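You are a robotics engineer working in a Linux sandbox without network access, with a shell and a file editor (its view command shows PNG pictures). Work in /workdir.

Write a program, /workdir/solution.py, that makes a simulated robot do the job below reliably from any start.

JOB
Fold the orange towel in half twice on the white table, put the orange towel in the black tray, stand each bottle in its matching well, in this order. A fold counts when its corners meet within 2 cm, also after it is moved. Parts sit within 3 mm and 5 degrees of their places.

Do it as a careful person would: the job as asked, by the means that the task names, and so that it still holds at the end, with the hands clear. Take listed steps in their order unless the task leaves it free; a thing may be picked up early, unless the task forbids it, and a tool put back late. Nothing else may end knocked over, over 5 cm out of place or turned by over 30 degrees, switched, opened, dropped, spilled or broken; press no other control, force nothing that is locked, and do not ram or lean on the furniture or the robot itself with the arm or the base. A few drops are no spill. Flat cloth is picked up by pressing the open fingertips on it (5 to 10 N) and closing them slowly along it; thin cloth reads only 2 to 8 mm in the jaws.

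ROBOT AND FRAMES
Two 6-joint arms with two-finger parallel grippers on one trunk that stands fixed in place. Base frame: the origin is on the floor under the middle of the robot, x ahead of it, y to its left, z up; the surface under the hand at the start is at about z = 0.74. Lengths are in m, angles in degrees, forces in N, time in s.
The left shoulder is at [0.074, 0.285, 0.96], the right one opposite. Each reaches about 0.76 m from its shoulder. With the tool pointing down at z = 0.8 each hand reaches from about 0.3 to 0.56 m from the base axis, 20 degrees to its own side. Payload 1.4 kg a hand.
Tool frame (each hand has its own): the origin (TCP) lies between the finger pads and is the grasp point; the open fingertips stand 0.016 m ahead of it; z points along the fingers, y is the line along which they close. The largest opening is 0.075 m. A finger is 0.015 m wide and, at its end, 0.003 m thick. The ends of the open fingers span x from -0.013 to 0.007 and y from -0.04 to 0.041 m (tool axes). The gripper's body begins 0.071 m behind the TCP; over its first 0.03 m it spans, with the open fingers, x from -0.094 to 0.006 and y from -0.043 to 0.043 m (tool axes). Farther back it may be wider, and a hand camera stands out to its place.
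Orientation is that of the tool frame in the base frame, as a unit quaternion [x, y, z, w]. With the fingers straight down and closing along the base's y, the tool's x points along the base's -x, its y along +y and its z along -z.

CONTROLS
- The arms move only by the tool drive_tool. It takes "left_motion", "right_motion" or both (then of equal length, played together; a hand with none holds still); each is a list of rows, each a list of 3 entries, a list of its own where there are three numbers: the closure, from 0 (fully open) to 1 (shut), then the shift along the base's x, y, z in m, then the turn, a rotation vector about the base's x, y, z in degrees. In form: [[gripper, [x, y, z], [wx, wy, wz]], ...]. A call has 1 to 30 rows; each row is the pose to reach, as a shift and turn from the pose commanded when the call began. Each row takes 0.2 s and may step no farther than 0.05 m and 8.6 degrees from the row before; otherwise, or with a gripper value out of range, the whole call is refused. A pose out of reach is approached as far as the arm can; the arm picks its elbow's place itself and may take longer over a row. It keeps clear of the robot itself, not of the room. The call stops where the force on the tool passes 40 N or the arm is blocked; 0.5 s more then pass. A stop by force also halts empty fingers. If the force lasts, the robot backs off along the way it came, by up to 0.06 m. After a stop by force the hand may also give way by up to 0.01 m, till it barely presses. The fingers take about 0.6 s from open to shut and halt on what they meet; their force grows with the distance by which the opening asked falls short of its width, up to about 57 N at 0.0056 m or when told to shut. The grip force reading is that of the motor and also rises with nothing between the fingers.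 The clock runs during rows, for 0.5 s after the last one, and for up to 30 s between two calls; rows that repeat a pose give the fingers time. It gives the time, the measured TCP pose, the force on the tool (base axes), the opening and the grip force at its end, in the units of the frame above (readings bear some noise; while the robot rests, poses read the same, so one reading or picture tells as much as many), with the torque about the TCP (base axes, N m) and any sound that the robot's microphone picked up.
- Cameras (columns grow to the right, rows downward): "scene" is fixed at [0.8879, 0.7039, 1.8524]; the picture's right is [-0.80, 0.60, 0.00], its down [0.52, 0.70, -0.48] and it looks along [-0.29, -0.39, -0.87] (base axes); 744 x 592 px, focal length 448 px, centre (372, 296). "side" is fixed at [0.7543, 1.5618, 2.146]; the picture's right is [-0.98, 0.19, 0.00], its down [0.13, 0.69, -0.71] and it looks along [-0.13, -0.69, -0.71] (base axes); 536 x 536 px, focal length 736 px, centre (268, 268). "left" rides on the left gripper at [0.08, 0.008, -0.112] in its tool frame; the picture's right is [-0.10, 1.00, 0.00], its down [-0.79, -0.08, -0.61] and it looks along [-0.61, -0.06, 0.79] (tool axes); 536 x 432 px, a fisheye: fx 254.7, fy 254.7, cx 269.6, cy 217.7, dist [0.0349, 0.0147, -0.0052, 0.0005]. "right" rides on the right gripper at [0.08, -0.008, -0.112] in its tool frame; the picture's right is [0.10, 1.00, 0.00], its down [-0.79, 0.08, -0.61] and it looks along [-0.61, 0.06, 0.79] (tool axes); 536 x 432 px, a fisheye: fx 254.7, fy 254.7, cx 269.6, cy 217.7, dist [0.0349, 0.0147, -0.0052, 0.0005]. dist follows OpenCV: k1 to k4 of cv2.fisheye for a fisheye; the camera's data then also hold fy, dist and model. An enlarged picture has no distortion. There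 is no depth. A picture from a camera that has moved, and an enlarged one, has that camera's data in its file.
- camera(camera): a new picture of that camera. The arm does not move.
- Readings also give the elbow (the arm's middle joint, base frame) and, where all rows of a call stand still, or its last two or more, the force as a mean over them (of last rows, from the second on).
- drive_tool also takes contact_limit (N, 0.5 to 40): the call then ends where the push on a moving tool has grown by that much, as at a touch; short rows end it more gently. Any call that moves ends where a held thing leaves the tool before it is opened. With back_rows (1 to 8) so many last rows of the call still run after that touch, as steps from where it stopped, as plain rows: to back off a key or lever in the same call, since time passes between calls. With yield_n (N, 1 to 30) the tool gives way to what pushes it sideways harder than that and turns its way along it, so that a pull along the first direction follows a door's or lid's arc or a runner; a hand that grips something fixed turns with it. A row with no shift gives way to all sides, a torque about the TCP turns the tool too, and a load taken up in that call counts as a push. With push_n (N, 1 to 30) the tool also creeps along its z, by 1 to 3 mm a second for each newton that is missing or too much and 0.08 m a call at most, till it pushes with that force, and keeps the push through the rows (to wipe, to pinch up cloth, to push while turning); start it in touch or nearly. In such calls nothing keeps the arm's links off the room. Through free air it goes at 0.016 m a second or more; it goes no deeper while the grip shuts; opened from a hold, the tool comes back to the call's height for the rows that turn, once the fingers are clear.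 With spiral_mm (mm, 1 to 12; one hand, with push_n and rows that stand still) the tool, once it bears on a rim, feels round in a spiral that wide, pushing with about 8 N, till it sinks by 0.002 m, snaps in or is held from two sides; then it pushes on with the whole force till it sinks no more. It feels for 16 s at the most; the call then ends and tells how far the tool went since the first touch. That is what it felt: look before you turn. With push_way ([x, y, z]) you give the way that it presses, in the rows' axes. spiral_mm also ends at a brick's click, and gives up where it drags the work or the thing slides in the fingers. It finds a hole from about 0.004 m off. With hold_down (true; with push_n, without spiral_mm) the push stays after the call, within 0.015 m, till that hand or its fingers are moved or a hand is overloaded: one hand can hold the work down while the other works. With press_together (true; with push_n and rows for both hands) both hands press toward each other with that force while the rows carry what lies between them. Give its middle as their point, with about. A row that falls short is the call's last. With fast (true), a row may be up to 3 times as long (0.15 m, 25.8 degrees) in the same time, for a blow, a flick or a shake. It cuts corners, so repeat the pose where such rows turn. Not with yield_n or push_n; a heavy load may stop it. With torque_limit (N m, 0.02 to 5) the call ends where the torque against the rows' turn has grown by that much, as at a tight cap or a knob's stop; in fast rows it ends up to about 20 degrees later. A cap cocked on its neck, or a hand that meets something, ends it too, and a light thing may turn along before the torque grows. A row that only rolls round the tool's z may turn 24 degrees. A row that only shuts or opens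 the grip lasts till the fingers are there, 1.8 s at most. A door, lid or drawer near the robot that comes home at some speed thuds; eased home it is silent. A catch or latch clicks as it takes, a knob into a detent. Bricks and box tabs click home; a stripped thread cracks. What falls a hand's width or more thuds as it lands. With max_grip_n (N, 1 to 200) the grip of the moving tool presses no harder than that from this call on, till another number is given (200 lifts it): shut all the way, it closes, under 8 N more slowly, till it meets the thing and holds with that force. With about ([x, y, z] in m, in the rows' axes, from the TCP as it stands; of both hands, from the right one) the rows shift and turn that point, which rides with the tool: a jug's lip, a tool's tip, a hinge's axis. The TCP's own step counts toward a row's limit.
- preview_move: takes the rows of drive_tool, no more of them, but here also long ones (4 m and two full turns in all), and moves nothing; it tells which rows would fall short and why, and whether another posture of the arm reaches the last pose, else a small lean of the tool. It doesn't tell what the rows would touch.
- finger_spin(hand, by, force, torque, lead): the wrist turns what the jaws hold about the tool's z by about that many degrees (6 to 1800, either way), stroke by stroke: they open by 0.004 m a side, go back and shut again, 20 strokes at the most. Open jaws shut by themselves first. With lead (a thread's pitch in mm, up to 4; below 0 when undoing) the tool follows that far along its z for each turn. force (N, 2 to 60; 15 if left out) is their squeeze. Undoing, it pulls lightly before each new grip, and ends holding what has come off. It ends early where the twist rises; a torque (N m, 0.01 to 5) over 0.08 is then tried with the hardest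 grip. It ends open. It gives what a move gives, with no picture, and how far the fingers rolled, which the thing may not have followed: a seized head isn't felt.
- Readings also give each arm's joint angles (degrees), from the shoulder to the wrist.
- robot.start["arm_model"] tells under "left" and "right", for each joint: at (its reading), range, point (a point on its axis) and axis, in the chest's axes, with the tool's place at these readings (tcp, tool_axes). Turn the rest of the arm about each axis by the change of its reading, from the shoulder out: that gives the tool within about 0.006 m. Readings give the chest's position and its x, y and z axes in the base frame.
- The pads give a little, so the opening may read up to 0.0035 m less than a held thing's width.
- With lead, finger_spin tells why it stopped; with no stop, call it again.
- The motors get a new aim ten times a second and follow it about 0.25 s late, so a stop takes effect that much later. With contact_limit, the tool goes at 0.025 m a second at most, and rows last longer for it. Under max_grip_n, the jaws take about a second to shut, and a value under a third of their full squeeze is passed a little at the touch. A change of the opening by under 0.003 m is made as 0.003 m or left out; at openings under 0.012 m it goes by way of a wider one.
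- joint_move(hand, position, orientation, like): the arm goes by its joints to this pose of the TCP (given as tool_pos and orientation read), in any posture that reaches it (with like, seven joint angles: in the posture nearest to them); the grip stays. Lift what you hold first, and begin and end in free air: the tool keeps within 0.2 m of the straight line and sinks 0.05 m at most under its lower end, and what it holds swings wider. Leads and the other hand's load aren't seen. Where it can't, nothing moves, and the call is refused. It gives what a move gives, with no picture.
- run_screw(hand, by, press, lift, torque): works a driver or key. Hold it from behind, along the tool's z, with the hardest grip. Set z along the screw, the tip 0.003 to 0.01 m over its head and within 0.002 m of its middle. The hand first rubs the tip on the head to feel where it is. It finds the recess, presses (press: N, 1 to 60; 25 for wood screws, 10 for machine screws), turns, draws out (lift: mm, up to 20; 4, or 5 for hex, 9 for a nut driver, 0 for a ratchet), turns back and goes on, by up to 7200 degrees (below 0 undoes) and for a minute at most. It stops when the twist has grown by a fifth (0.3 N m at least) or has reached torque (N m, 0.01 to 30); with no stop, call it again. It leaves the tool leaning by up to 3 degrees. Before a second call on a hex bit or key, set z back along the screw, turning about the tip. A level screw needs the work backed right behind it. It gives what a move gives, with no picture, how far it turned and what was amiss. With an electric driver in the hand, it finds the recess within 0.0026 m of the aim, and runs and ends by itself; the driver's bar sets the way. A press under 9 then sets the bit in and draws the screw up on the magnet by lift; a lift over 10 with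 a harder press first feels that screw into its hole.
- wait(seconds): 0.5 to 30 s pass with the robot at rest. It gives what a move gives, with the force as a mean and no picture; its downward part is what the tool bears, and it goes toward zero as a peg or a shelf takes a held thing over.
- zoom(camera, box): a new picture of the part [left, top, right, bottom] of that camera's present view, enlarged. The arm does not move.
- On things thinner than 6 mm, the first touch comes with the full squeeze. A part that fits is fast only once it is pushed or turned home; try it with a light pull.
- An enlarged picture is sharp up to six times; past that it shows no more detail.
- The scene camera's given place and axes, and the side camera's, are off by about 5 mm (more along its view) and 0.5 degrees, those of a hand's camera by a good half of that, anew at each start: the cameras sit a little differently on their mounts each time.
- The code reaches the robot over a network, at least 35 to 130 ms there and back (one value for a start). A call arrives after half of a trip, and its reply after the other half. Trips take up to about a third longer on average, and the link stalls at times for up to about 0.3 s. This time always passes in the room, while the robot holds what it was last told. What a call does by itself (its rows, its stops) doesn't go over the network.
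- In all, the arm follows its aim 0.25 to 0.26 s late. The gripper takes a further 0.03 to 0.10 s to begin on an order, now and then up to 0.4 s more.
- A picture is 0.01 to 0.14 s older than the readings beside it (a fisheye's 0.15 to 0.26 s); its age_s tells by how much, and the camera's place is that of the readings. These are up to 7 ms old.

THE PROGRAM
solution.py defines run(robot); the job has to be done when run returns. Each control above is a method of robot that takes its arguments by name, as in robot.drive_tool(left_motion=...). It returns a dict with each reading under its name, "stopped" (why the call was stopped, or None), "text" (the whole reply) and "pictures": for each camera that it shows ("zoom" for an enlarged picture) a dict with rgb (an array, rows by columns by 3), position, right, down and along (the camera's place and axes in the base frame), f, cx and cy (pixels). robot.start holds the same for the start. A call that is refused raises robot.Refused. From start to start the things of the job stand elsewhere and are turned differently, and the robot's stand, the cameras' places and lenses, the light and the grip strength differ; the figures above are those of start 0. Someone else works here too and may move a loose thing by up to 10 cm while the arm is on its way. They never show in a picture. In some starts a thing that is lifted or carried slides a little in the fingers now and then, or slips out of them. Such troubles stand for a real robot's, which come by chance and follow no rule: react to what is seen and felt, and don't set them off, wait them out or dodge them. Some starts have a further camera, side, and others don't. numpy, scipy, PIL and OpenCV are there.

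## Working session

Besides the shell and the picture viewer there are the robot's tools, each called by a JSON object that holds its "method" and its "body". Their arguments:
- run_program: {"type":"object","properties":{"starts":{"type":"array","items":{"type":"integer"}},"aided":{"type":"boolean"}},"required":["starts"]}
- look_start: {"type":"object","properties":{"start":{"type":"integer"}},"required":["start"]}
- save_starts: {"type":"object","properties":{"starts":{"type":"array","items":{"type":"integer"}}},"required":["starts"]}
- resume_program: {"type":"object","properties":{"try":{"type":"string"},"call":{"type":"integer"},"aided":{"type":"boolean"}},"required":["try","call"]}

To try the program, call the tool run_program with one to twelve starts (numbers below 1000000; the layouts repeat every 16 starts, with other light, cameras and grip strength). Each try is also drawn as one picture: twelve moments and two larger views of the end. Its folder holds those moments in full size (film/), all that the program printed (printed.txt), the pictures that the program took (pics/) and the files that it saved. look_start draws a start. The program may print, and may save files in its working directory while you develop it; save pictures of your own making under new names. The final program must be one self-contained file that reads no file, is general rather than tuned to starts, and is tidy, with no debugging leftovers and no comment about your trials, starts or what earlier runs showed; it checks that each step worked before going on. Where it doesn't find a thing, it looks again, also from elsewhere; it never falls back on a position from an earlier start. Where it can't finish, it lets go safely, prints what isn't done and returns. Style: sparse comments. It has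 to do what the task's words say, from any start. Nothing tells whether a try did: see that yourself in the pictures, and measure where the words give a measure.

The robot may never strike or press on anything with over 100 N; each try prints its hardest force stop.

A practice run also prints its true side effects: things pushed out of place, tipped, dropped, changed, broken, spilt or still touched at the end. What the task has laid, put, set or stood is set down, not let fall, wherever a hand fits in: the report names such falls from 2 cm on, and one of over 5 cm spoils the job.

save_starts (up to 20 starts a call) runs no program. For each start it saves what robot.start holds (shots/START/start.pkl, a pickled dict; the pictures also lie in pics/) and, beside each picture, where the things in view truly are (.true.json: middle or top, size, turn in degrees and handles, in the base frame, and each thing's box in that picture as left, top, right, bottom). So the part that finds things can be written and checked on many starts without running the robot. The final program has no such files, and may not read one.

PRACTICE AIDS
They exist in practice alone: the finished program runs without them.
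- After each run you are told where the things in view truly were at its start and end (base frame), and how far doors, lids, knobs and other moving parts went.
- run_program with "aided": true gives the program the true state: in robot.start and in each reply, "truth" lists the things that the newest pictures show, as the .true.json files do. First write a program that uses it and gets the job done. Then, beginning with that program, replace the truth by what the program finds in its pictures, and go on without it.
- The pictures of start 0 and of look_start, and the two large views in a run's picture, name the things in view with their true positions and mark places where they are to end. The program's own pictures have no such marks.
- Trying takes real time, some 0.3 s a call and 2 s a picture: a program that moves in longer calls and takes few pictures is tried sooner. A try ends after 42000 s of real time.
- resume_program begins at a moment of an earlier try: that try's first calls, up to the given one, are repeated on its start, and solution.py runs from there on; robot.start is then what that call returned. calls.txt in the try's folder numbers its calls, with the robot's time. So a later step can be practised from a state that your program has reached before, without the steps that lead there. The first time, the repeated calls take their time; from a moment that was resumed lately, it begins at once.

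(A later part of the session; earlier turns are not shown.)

```bash
cd /workdir; cat dev/off.py dev/dbg.py dev/tip.py
```

```text
import sys,json,glob,os,pickle,time
exec(''.join(open(f).read() for f in sorted(glob.glob('/workdir/src/[a-h]*.py'))))
np.set_printoptions(precision=4,suppress=True,linewidth=200)
def pic_of(f):
    j=json.load(open(f[:-4]+'.json')); j['rgb']=cv2.imread(f)[...,::-1]; return j
def tool_of(pic,hand):
    s=1 if hand=='right' else -1
    r,a=unit([0.10*s,1.0,0]),unit([-0.61,0.06*s,0.79]); a=unit(a-r*(a@r)); M=np.array([r,np.cross(a,r),a]).T
    R=np.array([pic['right'],pic['down'],pic['along']]).T@M.T
    return np.array(pic['position'])-R@[.08,-.008*s,-.112],R
def load(f,hand='right',width=.075):
    p=pic_of(f); v=View(p,balance(pic_of(os.path.dirname(f)+f'/000_{hand}.png')['rgb'])); v.raw=np.ascontiguousarray(p['rgb'])
    v.tcp,v.R=tool_of(p,hand)
    if 'hide_hand' in globals(): hide_hand(v,v.tcp,v.R,width)
    return v
def draw(v,lines,im=None,col=(0,255,255),k=1):
    im=cv2.resize(v.raw,None,fx=k,fy=k,interpolation=cv2.INTER_CUBIC) if im is None else im
    for p,s in lines: cv2.polylines(im,[(((v.project(p)+.5)*k-.5)*8).astype(np.int32)],False,col,1,cv2.LINE_AA,3)
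    return im
def save(ims,cols,w=None,out='/tmp/m.png'):
    w=w or ims[0].shape[1]; ims=[cv2.resize(i,(w,int(i.shape[0]*w/i.shape[1])),interpolation=cv2.INTER_AREA) for i in ims]
    h=max(i.shape[0] for i in ims); ims=[np.pad(i,((0,h-i.shape[0]),(0,0),(0,0))) for i in ims]
    ims+=[ims[0]*0]*(-len(ims)%cols)
    cv2.imwrite(out,np.vstack([np.hstack(ims[k:k+cols]) for k in range(0,len(ims),cols)])[...,::-1])

np.set_printoptions(precision=4, suppress=True, linewidth=200)
_log = open('log.txt', 'a', buffering=1)
_print = print


def print(*a, **k):
    _print(*a, **k, file=_log)



def truth(rig, name='orange towel', fresh=True):
    r = rig.robot.camera(camera='scene') if fresh else rig.last
    for t in r.get('truth', []):
        if t['name'] == name and 'centre' in t:
            return t


def snap(rig, P, half=0.25, cam='scene'):
    if not hasattr(rig, '_cams'):
        rig._cams = {}
    if cam not in rig._cams:
        rig._cams[cam] = View(rig.robot.camera(camera=cam)['pictures'][cam])
    v = rig._cams[cam]
    c = v.project(P)
    h = half * v.f / ((np.asarray(P) - v.pos) @ v.rot[:, 2])
    H, W = v.rgb.shape[:2]
    r = rig.robot.zoom(camera=cam, box=[int(max(0, c[0] - h * W / H)), int(max(0, c[1] - h)), int(min(W, c[0] + h * W / H)), int(min(H, c[1] + h))])
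    for t in r.get('truth', []):
        if t['name'] == 'orange towel':
            print('  towel', t['own_corners'], t['lies_open'], t['top_z'])
    return r


def show(arm, tag=''):
    e = np.degrees(Rot.from_matrix(arm.rot @ arm.aim_rot.T).as_rotvec())
    print(f"{tag} t={arm.rig.last['time']} pos={arm.pos} err={1000*(arm.pos-arm.aim)} rot={e.round(1)} F={arm.force} w={arm.width} gf={arm.read('grasp_force')} stop={arm.rig.last['stopped']}")


def extra(rig):
    known = ('time', 'left_', 'right_', 'chest', 'left joints', 'right joints')
    print('   |', ' | '.join(l for l in rig.last['text'].split('\n') if not l.startswith(known)))


def start_no():
    import os
    return int(os.getcwd().split('start')[-1].split('_')[0])


def reachable_rot(arm, pos, yaw, tilts=range(0, 91, 5), need=12):
    for t in tilts:
        if arm.kin.margin(pos, tool_rot(yaw, t)) > need:
            return tool_rot(yaw, t)
    print('UNREACHABLE', pos, yaw)
    return tool_rot(yaw, t)


def pinch(arm, p, R, width=0.07, depth=0.74, n=4):
    arm.follow([(at(p, 0.84), R, closure(width))])
    arm.play(arm.steps([(at(p, 0.785), None, None)], step=0.02) + [(at(p, z), R, arm.grip) for z in np.linspace(0.775, depth, 5)], pressing=True)
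    show(arm, 'press')
    arm.play([(arm.aim, arm.aim_rot, arm.grip + (1 - arm.grip) * t) for t in np.arange(1, n + 1) / n], pressing=True)
    show(arm, 'pinch')
    arm.go(at(p, 0.785), step=0.02)
    show(arm, 'lifted')
    return arm.width > 0.0008


def _note(self, arm, astray):
    known = ('time', 'left_', 'right_', 'chest', 'left joints', 'right joints', 'stops so far')
    ex = ' | '.join(l for l in self.last['text'].split('\n') if not l.startswith(known))
    if ex or astray:
        print('   !', arm.hand, self.last['time'], 'astray' if astray else '', 1000 * (arm.pos - arm.aim), round(angle(arm.rot, arm.aim_rot), 1), ex)


Rig.note = _note


def dev_rig(robot):
    import pickle
    if 'arm_model' not in robot.start:
        robot.start.update(robot.wait(seconds=0.5))
        robot.start['arm_model'] = pickle.load(open('/workdir/shots/0/start.pkl', 'rb'))['arm_model']
    return Rig(robot)


def origin(robot):
    tb = [t for t in robot.start['truth'] if t['name'] == 'white table'][0]['top']
    return np.array([tb[0] - 0.355, tb[1] - 0.035])


def best_rot(arm, pts, yaw, z=0.76):
    best = None
    for y in (yaw, yaw + 180):
        for t in range(0, 46, 3):
            m = min(arm.kin.margin(at(p, z), tool_rot(y, t)) for p in pts)
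            s = min(m, 15) - 0.2 * t - 0.01 * abs(wrap(y))
            if best is None or s > best[0]:
                best = (s, y, t, m)
    return best[1], best[2]


def overview(rig, c):
    L = rig.left
    L.go([c[0] - 0.05, c[1], 1.04], tool_rot(0, 10), 0)
    rig.wait(0.5)
    r = rig.robot.camera(camera='left')
    for t in r.get('truth', []):
        if t['name'] == 'orange towel':
            print('  towel', t['own_corners'], t['lies_open'], t['top_z'])
            return t


def lean(arm, pos, yaw, least=0, need=18, base=0):
    """Radially leaned rotation that reaches pos."""
    pos = np.asarray(pos, float)
    ax = np.cross(UP, at(pos[:2] - arm.kin.base, 0))
    best = None
    for t in range(least, 86, 2):
        rot = turn(ax, -t) @ tool_rot(yaw, base)
        m = arm.kin.margin(pos, rot)
        if best is None or m > best[0]:
            best = (m, rot, t)
        if m > need:
            return rot
    print('   lean: margin only', arm.hand, pos, best[0], best[2])
    return best[1]


def level_rot(arm, p, yaw, need=28):
    """Closing axis level; least tilt about it."""
    best = None
    for t in sorted(range(-40, 46, 2), key=abs):
        m = min(arm.kin.margin(at(p, z), tool_rot(yaw, t)) for z in (0.74, 0.80))
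        if best is None or m > best[0]:
            best = (m, t)
        if m > need:
            return tool_rot(yaw, t)
    print('   level: margin only', arm.hand, p, yaw, best)
    return tool_rot(yaw, best[1])


def pinch2(rig, spec, width=0.07, depth=0.74, n=2, grip_n=40):
    """spec: arm -> (p, R)"""
    rig.together({a: [(at(p, 0.80), R, closure(width))] for a, (p, R) in spec.items()}, 0.03)
    rig.play({a: [(at(p, z), R, a.grip) for z in np.linspace(0.785, depth, 6)] for a, (p, R) in spec.items()}, pressing=True)
    for a in spec: show(a, 'press')
    for k in range(3):
        stop = rig.play({a: [(a.aim, a.aim_rot, 1.0)] * n for a in spec}, pressing=True, max_grip_n=grip_n)
        for a in spec: show(a, 'pinch')
        if max(a.width for a in spec) < 0.014 and not stop:
            break
    rig.together({a: [(at(p, 0.785), R, None)] for a, (p, R) in spec.items()}, 0.02)
    for a in spec: show(a, 'lifted')


def unpinch(rig, spec, shift, width=0.07, depth=0.752, n=7):
    rig.play({a: a.steps([(at(p, depth), R, None)], 0.01) for a, (p, R) in spec.items()}, pressing=True)
    for a in spec: show(a, 'down')
    for k in range(3):
        t0 = min(a.width for a in spec) / width
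        rig.play({a: [(at(p + shift * t, depth), R, closure(width * t)) for t in np.linspace(t0, 1, n + 1)[1:]] for a, (p, R) in spec.items()}, pressing=True, max_grip_n=200)
        for a in spec: show(a, 'opened')
        if min(a.width for a in spec) > width - 0.01:
            break
    rig.together({a: [(at(p + shift, 0.80), R, None), (at(p + shift, 0.88), lean(a, at(p + shift, 0.88), heading(-R[:, 0])), None)] for a, (p, R) in spec.items()}, 0.03)

TABLE = 0.74
ENDS = np.array([0.0, 0.0, TIP])


def look(arm):
    rig = arm.rig
    rig.wait(0.5)
    r = rig.robot.camera(camera=arm.hand)
    rig.truth = [t for t in r.get('truth', []) if t['name'] == 'orange towel']
    v = View(r['pictures'][arm.hand])
    if not hasattr(arm, 'white'):
        arm.white = white_of(v.rgb)
    v.hsv = to_hsv(v.rgb, arm.white)
    return v


def tips(arm):
    return arm.pos + arm.rot @ ENDS


def tip_near(view, guess, outward, z, radius=0.04):
    patch = Patch(view, guess, radius, z, 0.001)
    cloth = patch.sample(is_orange(view.hsv)) > 0.5
    cloth &= np.linalg.norm(patch.xy - guess, axis=-1) < radius
    cloth = cv2.morphologyEx(cloth.astype(np.uint8), cv2.MORPH_OPEN, np.ones((3, 3), np.uint8)) > 0
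    if cloth.sum() < 30:
        return None
    p = patch.xy[cloth]
    d = p @ outward
    return p[d > d.max() - 0.0012].mean(0)


def banked(arm, p, yaw, side, bank):
    return turn(np.cross(UP, at(side, 0)), bank) @ level_rot(arm, p, yaw)


def lowest(arm):
    return tips(arm)[2] - abs(arm.rot[2, 1]) * arm.width / 2


def take_tip(arm, tip, outward, yaw, inset=0.010, width=0.045):
    R = level_rot(arm, tip, yaw)
    tcp = lambda xy, z: at(xy, z) - R @ ENDS
    arm.follow([(tcp(tip, 0.87), lean(arm, tcp(tip, 0.87), yaw), closure(width)), (tcp(tip, 0.78), R, None)], step=0.035)
    seen = tip_near(look(arm), tip, outward, TABLE + 0.004)
    print('  hover', arm.hand, 'moved', 1000 * (seen - tip))
    tip = seen
    aim = tip - outward * inset + (arm.aim - arm.pos)[:2]
    deep = TABLE - 0.014
    for k in range(4):
        arm.follow([(tcp(aim, 0.762), R, None)], step=0.02)
        arm.follow([(tcp(aim, deep), R, None)], step=0.008, pressing=True)
        floor = lowest(arm)
        tip = tip_near(look(arm), tip, outward, floor + 0.004, 0.03)
        miss = tip - outward * inset - tips(arm)[:2]
        show(arm, 'touch'); print('  floor', floor, 'miss', 1000 * miss)
        if abs(miss @ outward) < 0.003 and np.linalg.norm(miss) < 0.007 and floor - deep > 0.005:
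            break
        aim = aim + miss
        deep = floor - 0.011
        arm.go(arm.aim + UP * (floor + 0.018 - deep), step=0.02)
    arm.floor = floor
    arm.play([(arm.aim, arm.aim_rot, 1.0)] * 2, pressing=True, max_grip_n=40)
    arm.go(tcp(aim, floor + 0.025), step=0.02)
    show(arm, 'held')
    return arm.width > 0.001




def hold_pose(arm, pos, yaw):
    """Pose that puts the fingertips at pos."""
    pos = np.asarray(pos, float)
    rot = lean(arm, pos, yaw)
    rot = lean(arm, pos - rot @ ENDS, yaw)
    return pos - rot @ ENDS, rot, None


def take(arm, tip, outward, offset, R, width):
    """Pinch with the middle of the fingertips at tip + offset."""
    tcp = lambda xy, z: at(xy, z + abs(R[2, 1]) * width / 2) - R @ ENDS
    arm.follow([(tcp(tip + offset, 0.85), lean(arm, tcp(tip, 0.85), heading(-R[:, 0])), closure(width)), (tcp(tip + offset, 0.785), R, None)], step=0.035)
    seen = tip_near(look(arm), tip, outward, TABLE + 0.008)
    print('  hover', arm.hand, 'moved', 1000 * (seen - tip))
    tip = seen
    aim = tip + offset + (arm.aim - arm.pos)[:2]
    deep = TABLE - 0.014
    for k in range(4):
        arm.follow([(tcp(aim, 0.768), R, None)], step=0.02)
        arm.follow([(tcp(aim, deep), R, None)], step=0.008, pressing=True)
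        floor = lowest(arm)
        tip = tip_near(look(arm), tip, outward, floor + 0.007, 0.03)
        miss = tip + offset - tips(arm)[:2]
        show(arm, 'touch'); print('  floor', floor, 'miss', 1000 * miss)
        if np.linalg.norm(miss) < 0.005 and floor - deep > 0.005:
            break
        aim = aim + miss
        deep = floor - 0.011
        arm.go(arm.aim + UP * (floor + 0.025 - deep), step=0.02)
    arm.floor = floor
    arm.play([(arm.aim - UP * abs(R[2, 1]) * width / 2, arm.aim_rot, 1.0)] * 2, pressing=True, max_grip_n=40)
    arm.go(at(aim, floor + 0.025) - R @ ENDS, step=0.02)
    show(arm, 'held')
    return arm.width > 0.001


def spread(rig):
    T = truth(rig); C = np.array(T['own_corners']); print('  corners rel', (1000 * (C - C.mean(0))).round(0).tolist(), C.mean(0), T['top_z'], T['lies_open'])
    return C
```

```bash
cd /workdir && for f in e7 e14 e15 e16 e6 e5 e8 e9; do echo "#### $f"; cat dev/$f.py; done; cat dev/see.py dev/top.py dev/r.sh dev/last.sh dev/batch.sh dev/truths.py; ls runs
```

```text
#### e7
def run(robot):
    rig = dev_rig(robot); L, R = rig.left, rig.right
    T = truth(rig); C = np.array(T['own_corners'])[:, :2]; c = np.array(T['centre'])[:2]
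    yaws = {R: 45, L: -45}
    for arm, i in ((R, 1), (L, 0)):
        assert take_tip(arm, C[i], unit(C[i] - c), yaws[arm])
    half = 0.176
    ym, xe = 0.32, 0.20
    def both(*legs, step=0.03):
        rig.together({arm: [hold_pose(arm, [x, ym + half * (1 if arm is L else -1), z], yaws[arm]) for x, z in legs] for arm in (L, R)}, step)
    both((0.33, 0.9), (0.30, 1.0), (xe, 1.13))
    rig.wait(1)
    snap(rig, [0.3, ym, 0.93], 0.3)
    both((xe + 0.07, 1.075), (xe + 0.15, 1.01), (xe + 0.28, 0.90), (xe + 0.2, 0.87))
    snap(rig, [0.35, ym, 0.8], 0.25)
    look(L); look(R)
    C = np.array(rig.truth[0]['own_corners'])[:, :2]
    B = {R: C[2], L: C[3]}
    across = unit(B[L] - B[R]); back = np.array([across[1], -across[0]])
    yaws = {R: heading(back) + 45, L: heading(back) - 45}
    inset = {a: way(yaws[a]) * 0.008 for a in B}
    def to(*legs, step=0.02):
        rig.together({a: [hold_pose(a, at(B[a] + inset[a] + back * d, a.floor + h), yaws[a]) for d, h in legs] for a in B}, step)
    to((0.10, 0.12), (0.055, 0.07), (0.03, 0.035))
    for a in B:
        seen = tip_near(look(a), B[a], -way(yaws[a]), a.floor + 0.004)
        print('seen', a.hand, 1000 * (seen - B[a]))
        B[a] = seen + (a.aim - a.pos)[:2]
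    snap(rig, [0.35, ym, 0.8], 0.25)
    to((0.0, 0.010))
    look(L); look(R)
    snap(rig, [0.35, ym, 0.8], 0.25)
    rig.together({a: [(None, None, 0.6), (None, None, 0.6)] for a in yaws})
    rig.together({a: [(a.aim + UP * 0.1, lean(a, a.aim + UP * 0.1, yaws[a]), None)] for a in yaws}, 0.02)
    rig.together({L: [([0.25, 0.45, 1.0], tool_rot(0, 20), None)], R: [([0.25, -0.1, 1.0], tool_rot(30, 20), None)]})
    snap(rig, [0.35, ym, 0.75], 0.25)
#### e14
def run(robot):
    rig = dev_rig(robot); L, R = rig.left, rig.right
    C = spread(rig)[:, :2]
    a, b = C[2], C[3]
    u = unit(b - a); v = np.array([u[1], -u[0]])
    p = b + v * SIDE - u * INSET
    yaw = heading(v)
    rot = lambda lean: turn(at(v, 0), lean) @ tool_rot(yaw)
    R0 = rot(-BANK)
    low = W / 2 * math.sin(math.radians(BANK))
    tcp = lambda xy, z, Rr: at(xy, z) - Rr @ ENDS
    L.go(tcp(p, 0.85, R0), R0, closure(W))
    L.go(tcp(p, 0.77 + low, R0))
    L.go(tcp(p, 0.726 + low, R0), step=0.008, pressing=True); show(L); print(lowest(L))
    look(L)
    L.play([(L.aim - UP * low, L.aim_rot, 1.0)] * 2, pressing=True, max_grip_n=40); show(L)
    L.go(tcp(p, 0.77, R0), step=0.02); look(L)
    snap(rig, at(p, 0.77), 0.12); C = spread(rig)[:, :2]
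    a = C[2]; g = tips(L)[:2]
    n = (g - a) @ u
    m = g - u * n / 2
    pose = lambda s, h, lean: (tcp(m + u * s, 0.75 + h, rot(lean)), rot(lean), None)
    L.follow([pose(*q) for q in ARC[:3]], step=0.03)
    snap(rig, at(m, 0.82), 0.2)
    L.follow([pose(*q) for q in ARC[3:]], step=0.03)
    snap(rig, at(m, 0.82), 0.2)
    look(L)
    L.follow([pose(-n / 2 + 0.005, 0.022, 45)], step=0.02); show(L)
    look(L); spread(rig)
    L.go(grip=0.6); L.go(L.aim + UP * 0.03 - at(u, 0) * 0.04, step=0.02); L.go(at(m - u * 0.08, 0.95), rot(0), 0)
    snap(rig, at(m - u * 0.09, 0.78), 0.15); spread(rig)
    look(L)
SIDE, INSET, BANK, W = 0.075, 0.012, 25, 0.06
ARC = [(0.13, 0.07, -15), (0.06, 0.11, 0), (-0.01, 0.11, 15), (-0.08, 0.09, 30), (-0.14, 0.055, 45)]
#### e15
def run(robot):
    rig = dev_rig(robot); L, R = rig.left, rig.right
    L.go([0.25, 0.5, 1.0], tool_rot(20, 10))
    C = spread(rig)[:, :2]
    a = C[2]; u = way(85); v = way(-5)
    p = a + u * SIDE + v * INSET
    rot = lambda hv, bank, pitch: turn(at(way(hv + 90), 0), -bank) @ tool_rot(hv + 90, pitch)
    P0 = next(t for t in range(0, 46, 2) if R.kin.margin(at(p, 0.73) - rot(-5, BANK, t) @ ENDS, rot(-5, BANK, t)) > 25); print(P0)
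    R0 = rot(-5, BANK, P0)
    low = W / 2 * abs(R0[2, 1])
    tcp = lambda xy, z, Rr: at(xy, z) - Rr @ ENDS
    print('margin', R.kin.margin(tcp(p, 0.75, R0), R0))
    R.go(tcp(p - u * 0.04, 0.83, R0), R0, closure(W))
    R.go(tcp(p, 0.775 + low, R0))
    seen = tip_near(look(R), a, unit(-u - v), 0.752); print('seen', seen - a)
    p = seen + u * SIDE + v * INSET + (R.aim - R.pos)[:2]
    R.go(tcp(p, 0.73 + low, R0), step=0.008, pressing=True); show(R); print(lowest(R))
    floor = lowest(R)
    look(R)
    R.play([(R.aim - UP * low * 0.7, R.aim_rot, 1.0)] * 2, pressing=True, max_grip_n=40); show(R)
    R.go(tcp(p, 0.78, R0), step=0.02); look(R); show(R)
    snap(rig, at(p, 0.77), 0.12); spread(rig)
    tray = np.array([0.37, -0.108])
    q = tray + [0, -0.09 + SIDE]
    pose = lambda xy, z, hv, bank, pitch: (tcp(xy, z, rot(hv, bank, pitch)), rot(hv, bank, pitch), None)
    R.follow([pose(p + v * 0.03, 0.86, -5, 20, P0 + 6), pose(p + v * 0.09, 0.94, -5, 10, P0 + 16), pose(p + v * 0.08 - u * 0.03, 1.0, 0, 10, P0 + 18)], step=0.03)
    snap(rig, at(p + v * 0.08, 0.88), 0.18)
    R.follow([pose(q + [0.07, 0], 1.0, 0, 10, P0), pose(q + [0.07, 0], 0.94, 0, 10, P0)], step=0.03)
    snap(rig, at(q, 0.84), 0.18); spread(rig)
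    R.follow([pose(q + [0.03, 0], 0.90, 0, 15, P0), pose(q + [-0.03, 0], 0.85, 0, 20, P0), pose(q + [-0.075, 0], 0.79, 0, 25, P0), pose(q + [-0.085, 0], floor + 0.017, 0, 25, P0)], step=0.02); show(R)
    snap(rig, at(q, 0.8), 0.18); spread(rig)
    R.go(grip=0.5); R.go(R.aim + [-0.01, 0, 0.01]); R.go(R.aim + [-0.04, 0, 0.08], step=0.02); R.go([0.3, -0.2, 1.0], tool_rot(30, 10), 0)
    snap(rig, at(tray, 0.76), 0.18); spread(rig)
    look(R)
SIDE, INSET, BANK, W = 0.07, 0.02, 22, 0.072
#### e16
WELLS = {'wax': 0, 'compound': 1, 'sealant': 2, 'polish': 3, 'glaze': 4}
def run(robot):
    rig = Rig(robot); L, R = rig.left, rig.right
    T = {t['name']: t for t in robot.start['truth'] if 'centre' in t}
    tray = np.array(T['black tray']['centre'][:2])
    L.go([0.22, 0.42, 1.0], tool_rot(20, 10))
    for p, yaw, tilt in (((tray[0] + 0.0, tray[1] - 0.2, 1.08), 0, 15), ((tray[0] + 0.1, tray[1] - 0.1, 1.08), 10, 35), ((tray[0] - 0.02, tray[1] + 0.08, 0.92), 30, 20)):
        R.go(p, lean(R, p, yaw, tilt)); look(R)
    done = 0
    for name in sorted(WELLS, key=lambda n: dist(T[n + ' bottle']['centre'][:2], R.kin.base))[1:4]:
        b = T[name + ' bottle']; p = np.array(b['centre'][:2]); h = b['size'][2]
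        w = tray + [(WELLS[name] - 2) * 0.053, 0.125]
        z = 0.74 + h - 0.035
        y0, y1 = heading(p - R.kin.base), heading(w - R.kin.base)
        tilt = next(t for t in range(0, 80, 3) if min(R.kin.margin(at(q, z + dz), tool_rot(y, t)) for q, y in ((p, y0), (w, y1)) for dz in (0, 0.12)) > 15)
        R0, R1 = tool_rot(y0, tilt), tool_rot(y1, tilt)
        print(name, 'tilt', tilt)
        R.go(at(R.aim, 0.97))
        R.follow([(at(p, z + 0.13), R0, 0), (at(p, z + 0.05), None, None)]); look(R)
        R.go(at(p, z), step=0.02); look(R); show(R, 'at')
        if not done: robot.zoom(camera='right', box=[180, 60, 360, 280])
        R.play([(R.aim, R.aim_rot, 1.0)] * 2, max_grip_n=30); show(R, 'shut')
        R.go(at(p, z + 0.12), step=0.03); show(R, 'up'); look(R)
        R.follow([(at(w, z + 0.12), R1, None), (at(w, z + 0.045), None, None)], step=0.03); look(R); show(R, 'over')
        r = robot.zoom(camera='right', box=[170, 60, 370, 220]); print('   truth', [(t['centre'], t['tilt']) for t in r['truth'] if t['name'] == name + ' bottle'], 'well', w)
        if not done: snap(rig, at(w, 0.8), 0.08)
        R.go(at(w, z + 0.025), step=0.01, pressing=True); show(R, 'down')
        R.play([(R.aim, R.aim_rot, 1.0)] * 3, pressing=True, push_n=8, spiral_mm=9, push_way=[0, 0, -1]); show(R, 'spiral'); extra(rig)
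        R.aim, R.aim_rot = R.pos, R.rot
        R.go(grip=closure(0.06)); R.go(R.aim + UP * 0.08, step=0.02); look(R)
        r = robot.camera(camera='scene'); print('   truth', [(t['centre'], t['tilt']) for t in r['truth'] if t['name'] == name + ' bottle'])
        done += 1
#### e6

def corner_in_tool(arm, T, i):
    return (1000 * (np.array(T['own_corners'][i]) - arm.pos) @ arm.rot).round(0)

def run(robot):
    rig = dev_rig(robot); L = rig.left
    for i, (mode, s) in enumerate(TESTS):
        T = truth(rig); C = np.array(T['own_corners'])[:, :2]
        u, v = unit(C[(i + 1) % 4] - C[i]), unit(C[i - 1] - C[i]); d = unit(u + v)
        if mode == 'across':
            p, yaw = C[i] + d * s, heading(d)
        elif mode == 'along':
            p, yaw = C[i] + d * s, heading(d) + 90
        else:
            if abs(u[0]) > abs(v[0]): u, v = v, u
            p, yaw = C[i] + u * s + v * 0.012, heading(v)
        yaw = heading(p - L.kin.base) + wrap(yaw - heading(p - L.kin.base), 180)
        R = level_rot(L, p, yaw, 20)
        L.go(at(p, 0.86), lean(L, at(p, 0.86), yaw), 0)
        L.go(at(p, 0.785), R, step=0.03)
        L.play([(at(p, z), R, 0) for z in np.linspace(0.775, 0.745, 5)], pressing=True)
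        show(L, f'{i} {mode} {s}'); print('   corner', corner_in_tool(L, T, i))
        robot.camera(camera='left')
        L.play([(L.aim, L.aim_rot, 1.0)] * 2, pressing=True, max_grip_n=40)
        L.go(at(p - d * 0.005, 0.80), lean(L, at(p, 0.8), yaw), step=0.02)
        T = [t for t in robot.camera(camera='left')['truth'] if t['name'] == 'orange towel'][0]
        print('   held', L.width, L.read('grasp_force'), corner_in_tool(L, T, i))
        L.go(at(p - d * 0.01, 0.768), R, step=0.02)
        L.go(grip=0.3)
        L.go(at(p, 0.80))
        T = [t for t in robot.camera(camera='left')['truth'] if t['name'] == 'orange towel'][0]
        print('   released', (1000 * (np.array(T['own_corners'][i]) - at(C[i] - d * 0.01, 0.743))).round(0))
        L.go(at(p, 0.86), lean(L, at(p, 0.86), yaw))
#### e5

def run(robot):
    rig = dev_rig(robot); L, R = rig.left, rig.right
    T = truth(rig); C = np.array(T['own_corners'])[:, :2]; c = np.array(T['centre'])[:2]
    spec, off, yaws = {}, {}, {}
    for arm, i, j, k in ((R, 1, 2, 0), (L, 0, 3, 1)):
        u, v = unit(C[j] - C[i]), unit(C[k] - C[i])
        p = C[i] + unit(u + v) * (0.025 if arm is R else 0.03); yaw = heading(u + v)
        spec[arm] = (p, level_rot(arm, p, yaw)); off[arm] = p - C[i]; yaws[arm] = yaw
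    rig.together({a: [(at(p, 0.9), lean(a, at(p, 0.9), yaws[a]), 0.05)] for a, (p, r) in spec.items()})
    pinch2(rig, spec, 0.074)
    snap(rig, at(c, 0.8), 0.3)
    half = 0.15
    ym, xe = 0.31, 0.22
    def pose(arm, x, z):
        pos = np.array([x, ym + half * (1 if arm is L else -1), z])
        return pos, lean(arm, pos, yaws[arm]), None
    def both(*legs, step=0.03):
        rig.together({arm: [pose(arm, *l) for l in legs] for arm in (L, R)}, step)
        show(L); show(R)
    both((0.33, 0.9), (0.30, 1.0), (xe, 1.13))
    rig.wait(1)
    snap(rig, [0.3, ym, 0.93], 0.3)
    both((xe + 0.07, 1.07), (xe + 0.15, 1.01), (xe + 0.25, 0.92))
    snap(rig, [0.35, ym, 0.85], 0.3)
    both((xe + 0.20, 0.88), (xe + 0.12, 0.83))
    snap(rig, [0.35, ym, 0.8], 0.25)
    T = truth(rig); C = np.array(T['own_corners'])[:, :2]
    spec = {a: (C[j] + off[a], level_rot(a, C[j] + off[a], yaws[a])) for a, j in ((R, 2), (L, 3))}
    rig.together({a: [(at(p, 0.79), r, None), (at(p, 0.775), r, None)] for a, (p, r) in spec.items()}, 0.02)
    snap(rig, [0.35, ym, 0.8], 0.25)
    rig.together({a: [(None, None, 0), (None, None, 0)] for a in spec})
    rig.together({a: [(at(p, 0.88), lean(a, at(p, 0.88), yaws[a]), None)] for a, (p, r) in spec.items()}, 0.02)
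    rig.together({L: [([0.25, 0.45, 1.0], tool_rot(0, 20), None)], R: [([0.25, -0.1, 1.0], tool_rot(30, 20), None)]})
    snap(rig, [0.35, ym, 0.75], 0.25)
#### e8
def run(robot):
    rig = dev_rig(robot); L, R = rig.left, rig.right
    ym, xe = 0.32, 0.25
    def pose(arm, x, z, half, yaw):
        s = 1 if arm is L else -1
        pos = np.array([x, ym + half * s, z])
        rot = lean(arm, pos, -s * yaw)
        pos = pos - rot @ ENDS
        return pos, lean(arm, pos, -s * yaw), None
    def both(*legs, step=0.03):
        rig.together({arm: [pose(arm, *l) for l in legs] for arm in (L, R)}, step)
        show(L); show(R)
    both((0.33, 0.9, .175, 45), (0.30, 1.0, .175, 45), (xe, 1.13, .175, 45))
    for half, yaw in ((.175, 45), (.182, 45), (.19, 45), (.182, 65), (.182, 15), (.182, -10)):
        both((xe, 1.13, half, yaw))
        rig.wait(2)
        print(half, yaw, L.force, R.force)
        snap(rig, [0.27, ym, 0.95], 0.25)
#### e9
def run(robot):
    rig = dev_rig(robot); L, R = rig.left, rig.right
    for i, yaw, side in ((0, -45, way(225)), (1, 45, way(135))):
        for bank, inset in ((0, 0.012), (15, 0.014), (30, 0.014), (30, 0.022)):
            T = truth(rig); C = np.array(T['own_corners'])[:, :2]; c = np.array(T['centre'])[:2]
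            out = unit(C[i] - c)
            print('TEST', i, bank, inset)
            ok = take_tip(L, C[i], out, yaw, side, bank, inset)
            R0, p0 = L.aim_rot, L.aim
            L.go(p0 + at(-out * 0.015, 0.07), tool_rot(yaw))
            look(L)
            print('   tip in tool', (1000 * (np.array(rig.truth[0]['own_corners'][i]) - L.pos) @ L.rot).round(0))
            snap(rig, L.pos - UP * 0.03, 0.07)
            L.follow([(p0 + at(out * 0.012, -0.002), R0, None), (p0 + at(out * 0.012, -0.012), R0, None), (None, None, 0.5), (None, None, 0.5), (p0 + UP * 0.03, None, None)], step=0.02)


def white_of(rgb):
    """Colour cast of a picture, from its brighter, pale pixels."""
    p = rgb.reshape(-1, 3)[::5].astype(float)
    top = p.max(1)
    p = p[(p.min(1) > 0.55 * top) & (top < 250)]
    level = p.mean(1)
    white = np.median(p[level >= np.percentile(level, 70)], 0)
    return white / white.mean()


def to_hsv(rgb, white):
    return cv2.cvtColor(cv2.GaussianBlur((rgb / white / 255).astype(np.float32), (0, 0), 0.7), cv2.COLOR_RGB2HSV)


def is_orange(hsv):
    return (np.abs(hsv[..., 0] - 20) < 11) & (hsv[..., 1] > 0.42) & (hsv[..., 2] > 0.08)


class Patch:
    """A level square of the scene, resampled from a picture."""

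    def __init__(self, view, centre, half, z, cell):
        self.cell, self.origin = cell, np.asarray(centre, float)[:2] - half
        ticks = np.arange(int(2 * half / cell) + 1) * cell
        self.xy = self.origin + np.stack(np.meshgrid(ticks, ticks), -1)
        self.pixels = view.project(np.dstack([self.xy, np.full(self.xy.shape[:2], z)])).astype(np.float32)

    def sample(self, image):
        return cv2.remap(image.astype(np.float32), self.pixels[..., 0], self.pixels[..., 1], cv2.INTER_LINEAR)
import sys,json,glob; sys.path.insert(0,'/workdir/dev')
from base import *
def load(f):
    j=json.load(open(f[:-4]+'.json')); j['rgb']=cv2.imread(f)[...,::-1]; return View(j)
def top(v,c,half=0.3,n=240,z=0.745):
    t=np.linspace(half,-half,n)
    P=np.stack([c[0]+t[:,None]+0*t[None],c[1]+t[None]+0*t[:,None],np.full((n,n),z)],-1)
    u=v.project(P).astype(np.float32)
    return cv2.remap(v.rgb,u[...,0],u[...,1],cv2.INTER_LINEAR)
if __name__=='__main__':
    rows=[]
    for d in sys.argv[1:]:
        fs=sorted(glob.glob(d+'/pics/*_left.png'))[1:]
        vs=[load(f) for f in fs]
        rows.append(np.hstack([top(v,v.pos[:2]+[0.13,0]) for v in vs]))
    cv2.imwrite('/tmp/m.png',np.vstack(rows)[...,::-1])
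#!/bin/bash
# r.sh n cols width : log and last n pictures of the newest run
R=$(ls -d /workdir/runs/*/ | tail -1); grep -v '^  towel' $R/log.txt | cut -c1-200; SEL="tail -${1:-8}" /workdir/dev/last.sh ${2:-4} ${3:-400}
#!/bin/bash
# last.sh cols width [pattern] : montage of the newest run's pictures
R=${RUN:-$(ls -d /workdir/runs/*/ | tail -1)}
python3 /workdir/dev/mont.py /tmp/m.png $1 $2 $(ls $R/pics/*.png | grep -v /000_ | grep -E "${3:-zoom|left|right}" | ${SEL:-cat})
#!/bin/bash
# lists the newest batch's folders in start order
N=${1:-$(ls /workdir/runs | tail -1 | cut -c1-3)}
ls -d /workdir/runs/${N}_* | sort -t t -k3 -V
import json,glob,numpy as np
def things(s):
    T={}
    for f in glob.glob(f'/workdir/shots/{s}/pics/*.true.json'):
        for t in json.load(open(f))['things']: T[t['name']+('2' if t['name']=='black tray' and 'centre' not in t else '')]=t
    return T
002_start3
003_start2
004_start2
005_start18
005_start2
005_start34
005_start50
005_start66
005_start82
007_start114
007_start18
007_start2
007_start34
007_start50
007_start66
007_start82
007_start98
008_start0
008_start1
008_start12
008_start5
008_start7
009_start7
010_start7
011_start7
012_start7
013_start7
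014_start7
015_start7
016_start7
017_start7
018_start7
019_start7
020_start7
021_start7
022_start7
023_start7
024_start7
025_start7
026_start7
027_start1
027_start11
027_start7
```

View /workdir/start0/pics/000_scene.png

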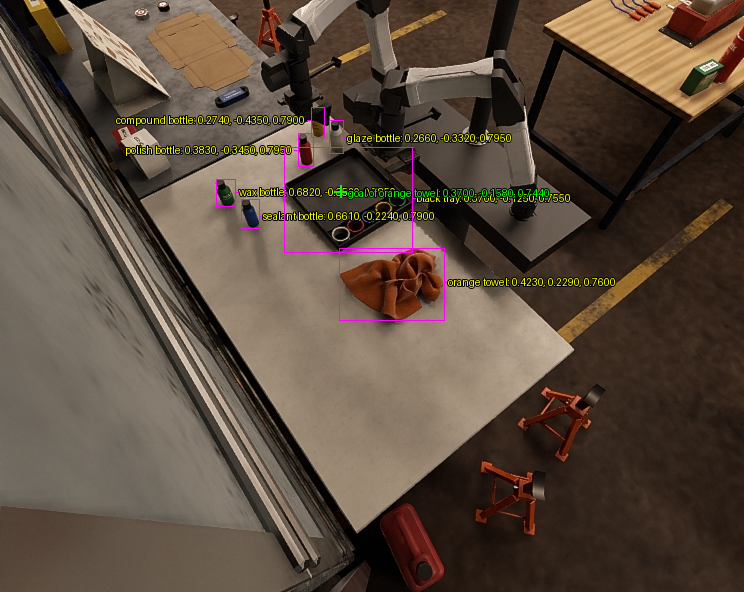

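```bash
cd /workdir && cat dev/e4.py; python3 dev/top.py runs/008_start0 runs/008_start1 runs/008_start12 runs/008_start5 runs/008_start7 || echo fail; ls runs/008_start0/pics | head -40
```

```text
def run(robot):
    rig = dev_rig(robot); L, R = rig.left, rig.right
    T = truth(rig); C = np.array(T['own_corners'])[:, :2]; c = np.array(T['centre'])[:2]
    P = {}
    for arm, i in ((R, 1), (L, 0)):
        d = unit(c - C[i]); p = C[i] + d * 0.035
        yaw, tilt = heading(d), (25 if arm is R else 0)
        arm.go(at(p, 0.95), tool_rot(yaw, tilt))
        pinch(arm, p, tool_rot(yaw, tilt))
        P[arm] = (p, yaw)
    snap(rig, at(c, 0.8), 0.3)
    half = dist(P[L][0], P[R][0]) / 2 - 0.01
    ym, xe = 0.33, 0.25
    def pose(arm, x, z, tilt, dy=0):
        y = ym + (half + dy) * (1 if arm is L else -1)
        pos = np.array([x, y, z])
        rot = turn(np.cross(UP, at(pos[:2] - arm.kin.base, 0)), -tilt) @ tool_rot(P[arm][1], 0)
        m = arm.kin.margin(pos, rot)
        if m < 5: print('margin', arm.hand, pos, m, arm.kin.solve(pos, rot))
        return pos, rot, None
    def both(*legs, step=0.03):
        rig.together({arm: [pose(arm, *l) for l in legs] for arm in (L, R)}, step)
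        show(L); show(R)
    both((0.34, 0.9, 25), (0.33, 1.05, 35), (0.30, 1.14, 45))
    snap(rig, [0.35, ym, 0.93], 0.3)
    both((xe, 1.14, 45))
    rig.wait(1)
    both((xe + 0.04, 1.09, 45), (xe + 0.21, 0.94, 35))
    snap(rig, [0.35, ym, 0.85], 0.3)
    robot.camera(camera='left'); robot.camera(camera='right')
    both((xe + 0.17, 0.90, 30), (xe + 0.09, 0.82, 20), (xe + 0.04, 0.79, 15))
    snap(rig, [0.35, ym, 0.8], 0.3)
    robot.camera(camera='left'); robot.camera(camera='right')
000_left.json
000_left.png
000_right.json
000_right.png
000_scene.json
000_scene.png
000_side.json
000_side.png
004_left.json
004_left.png
019_left.json
019_left.png
031_left.json
031_left.png
046_left.json
046_left.png
060_left.json
060_left.png
074_left.json
074_left.png
088_left.json
088_left.png
101_left.json
101_left.png
```

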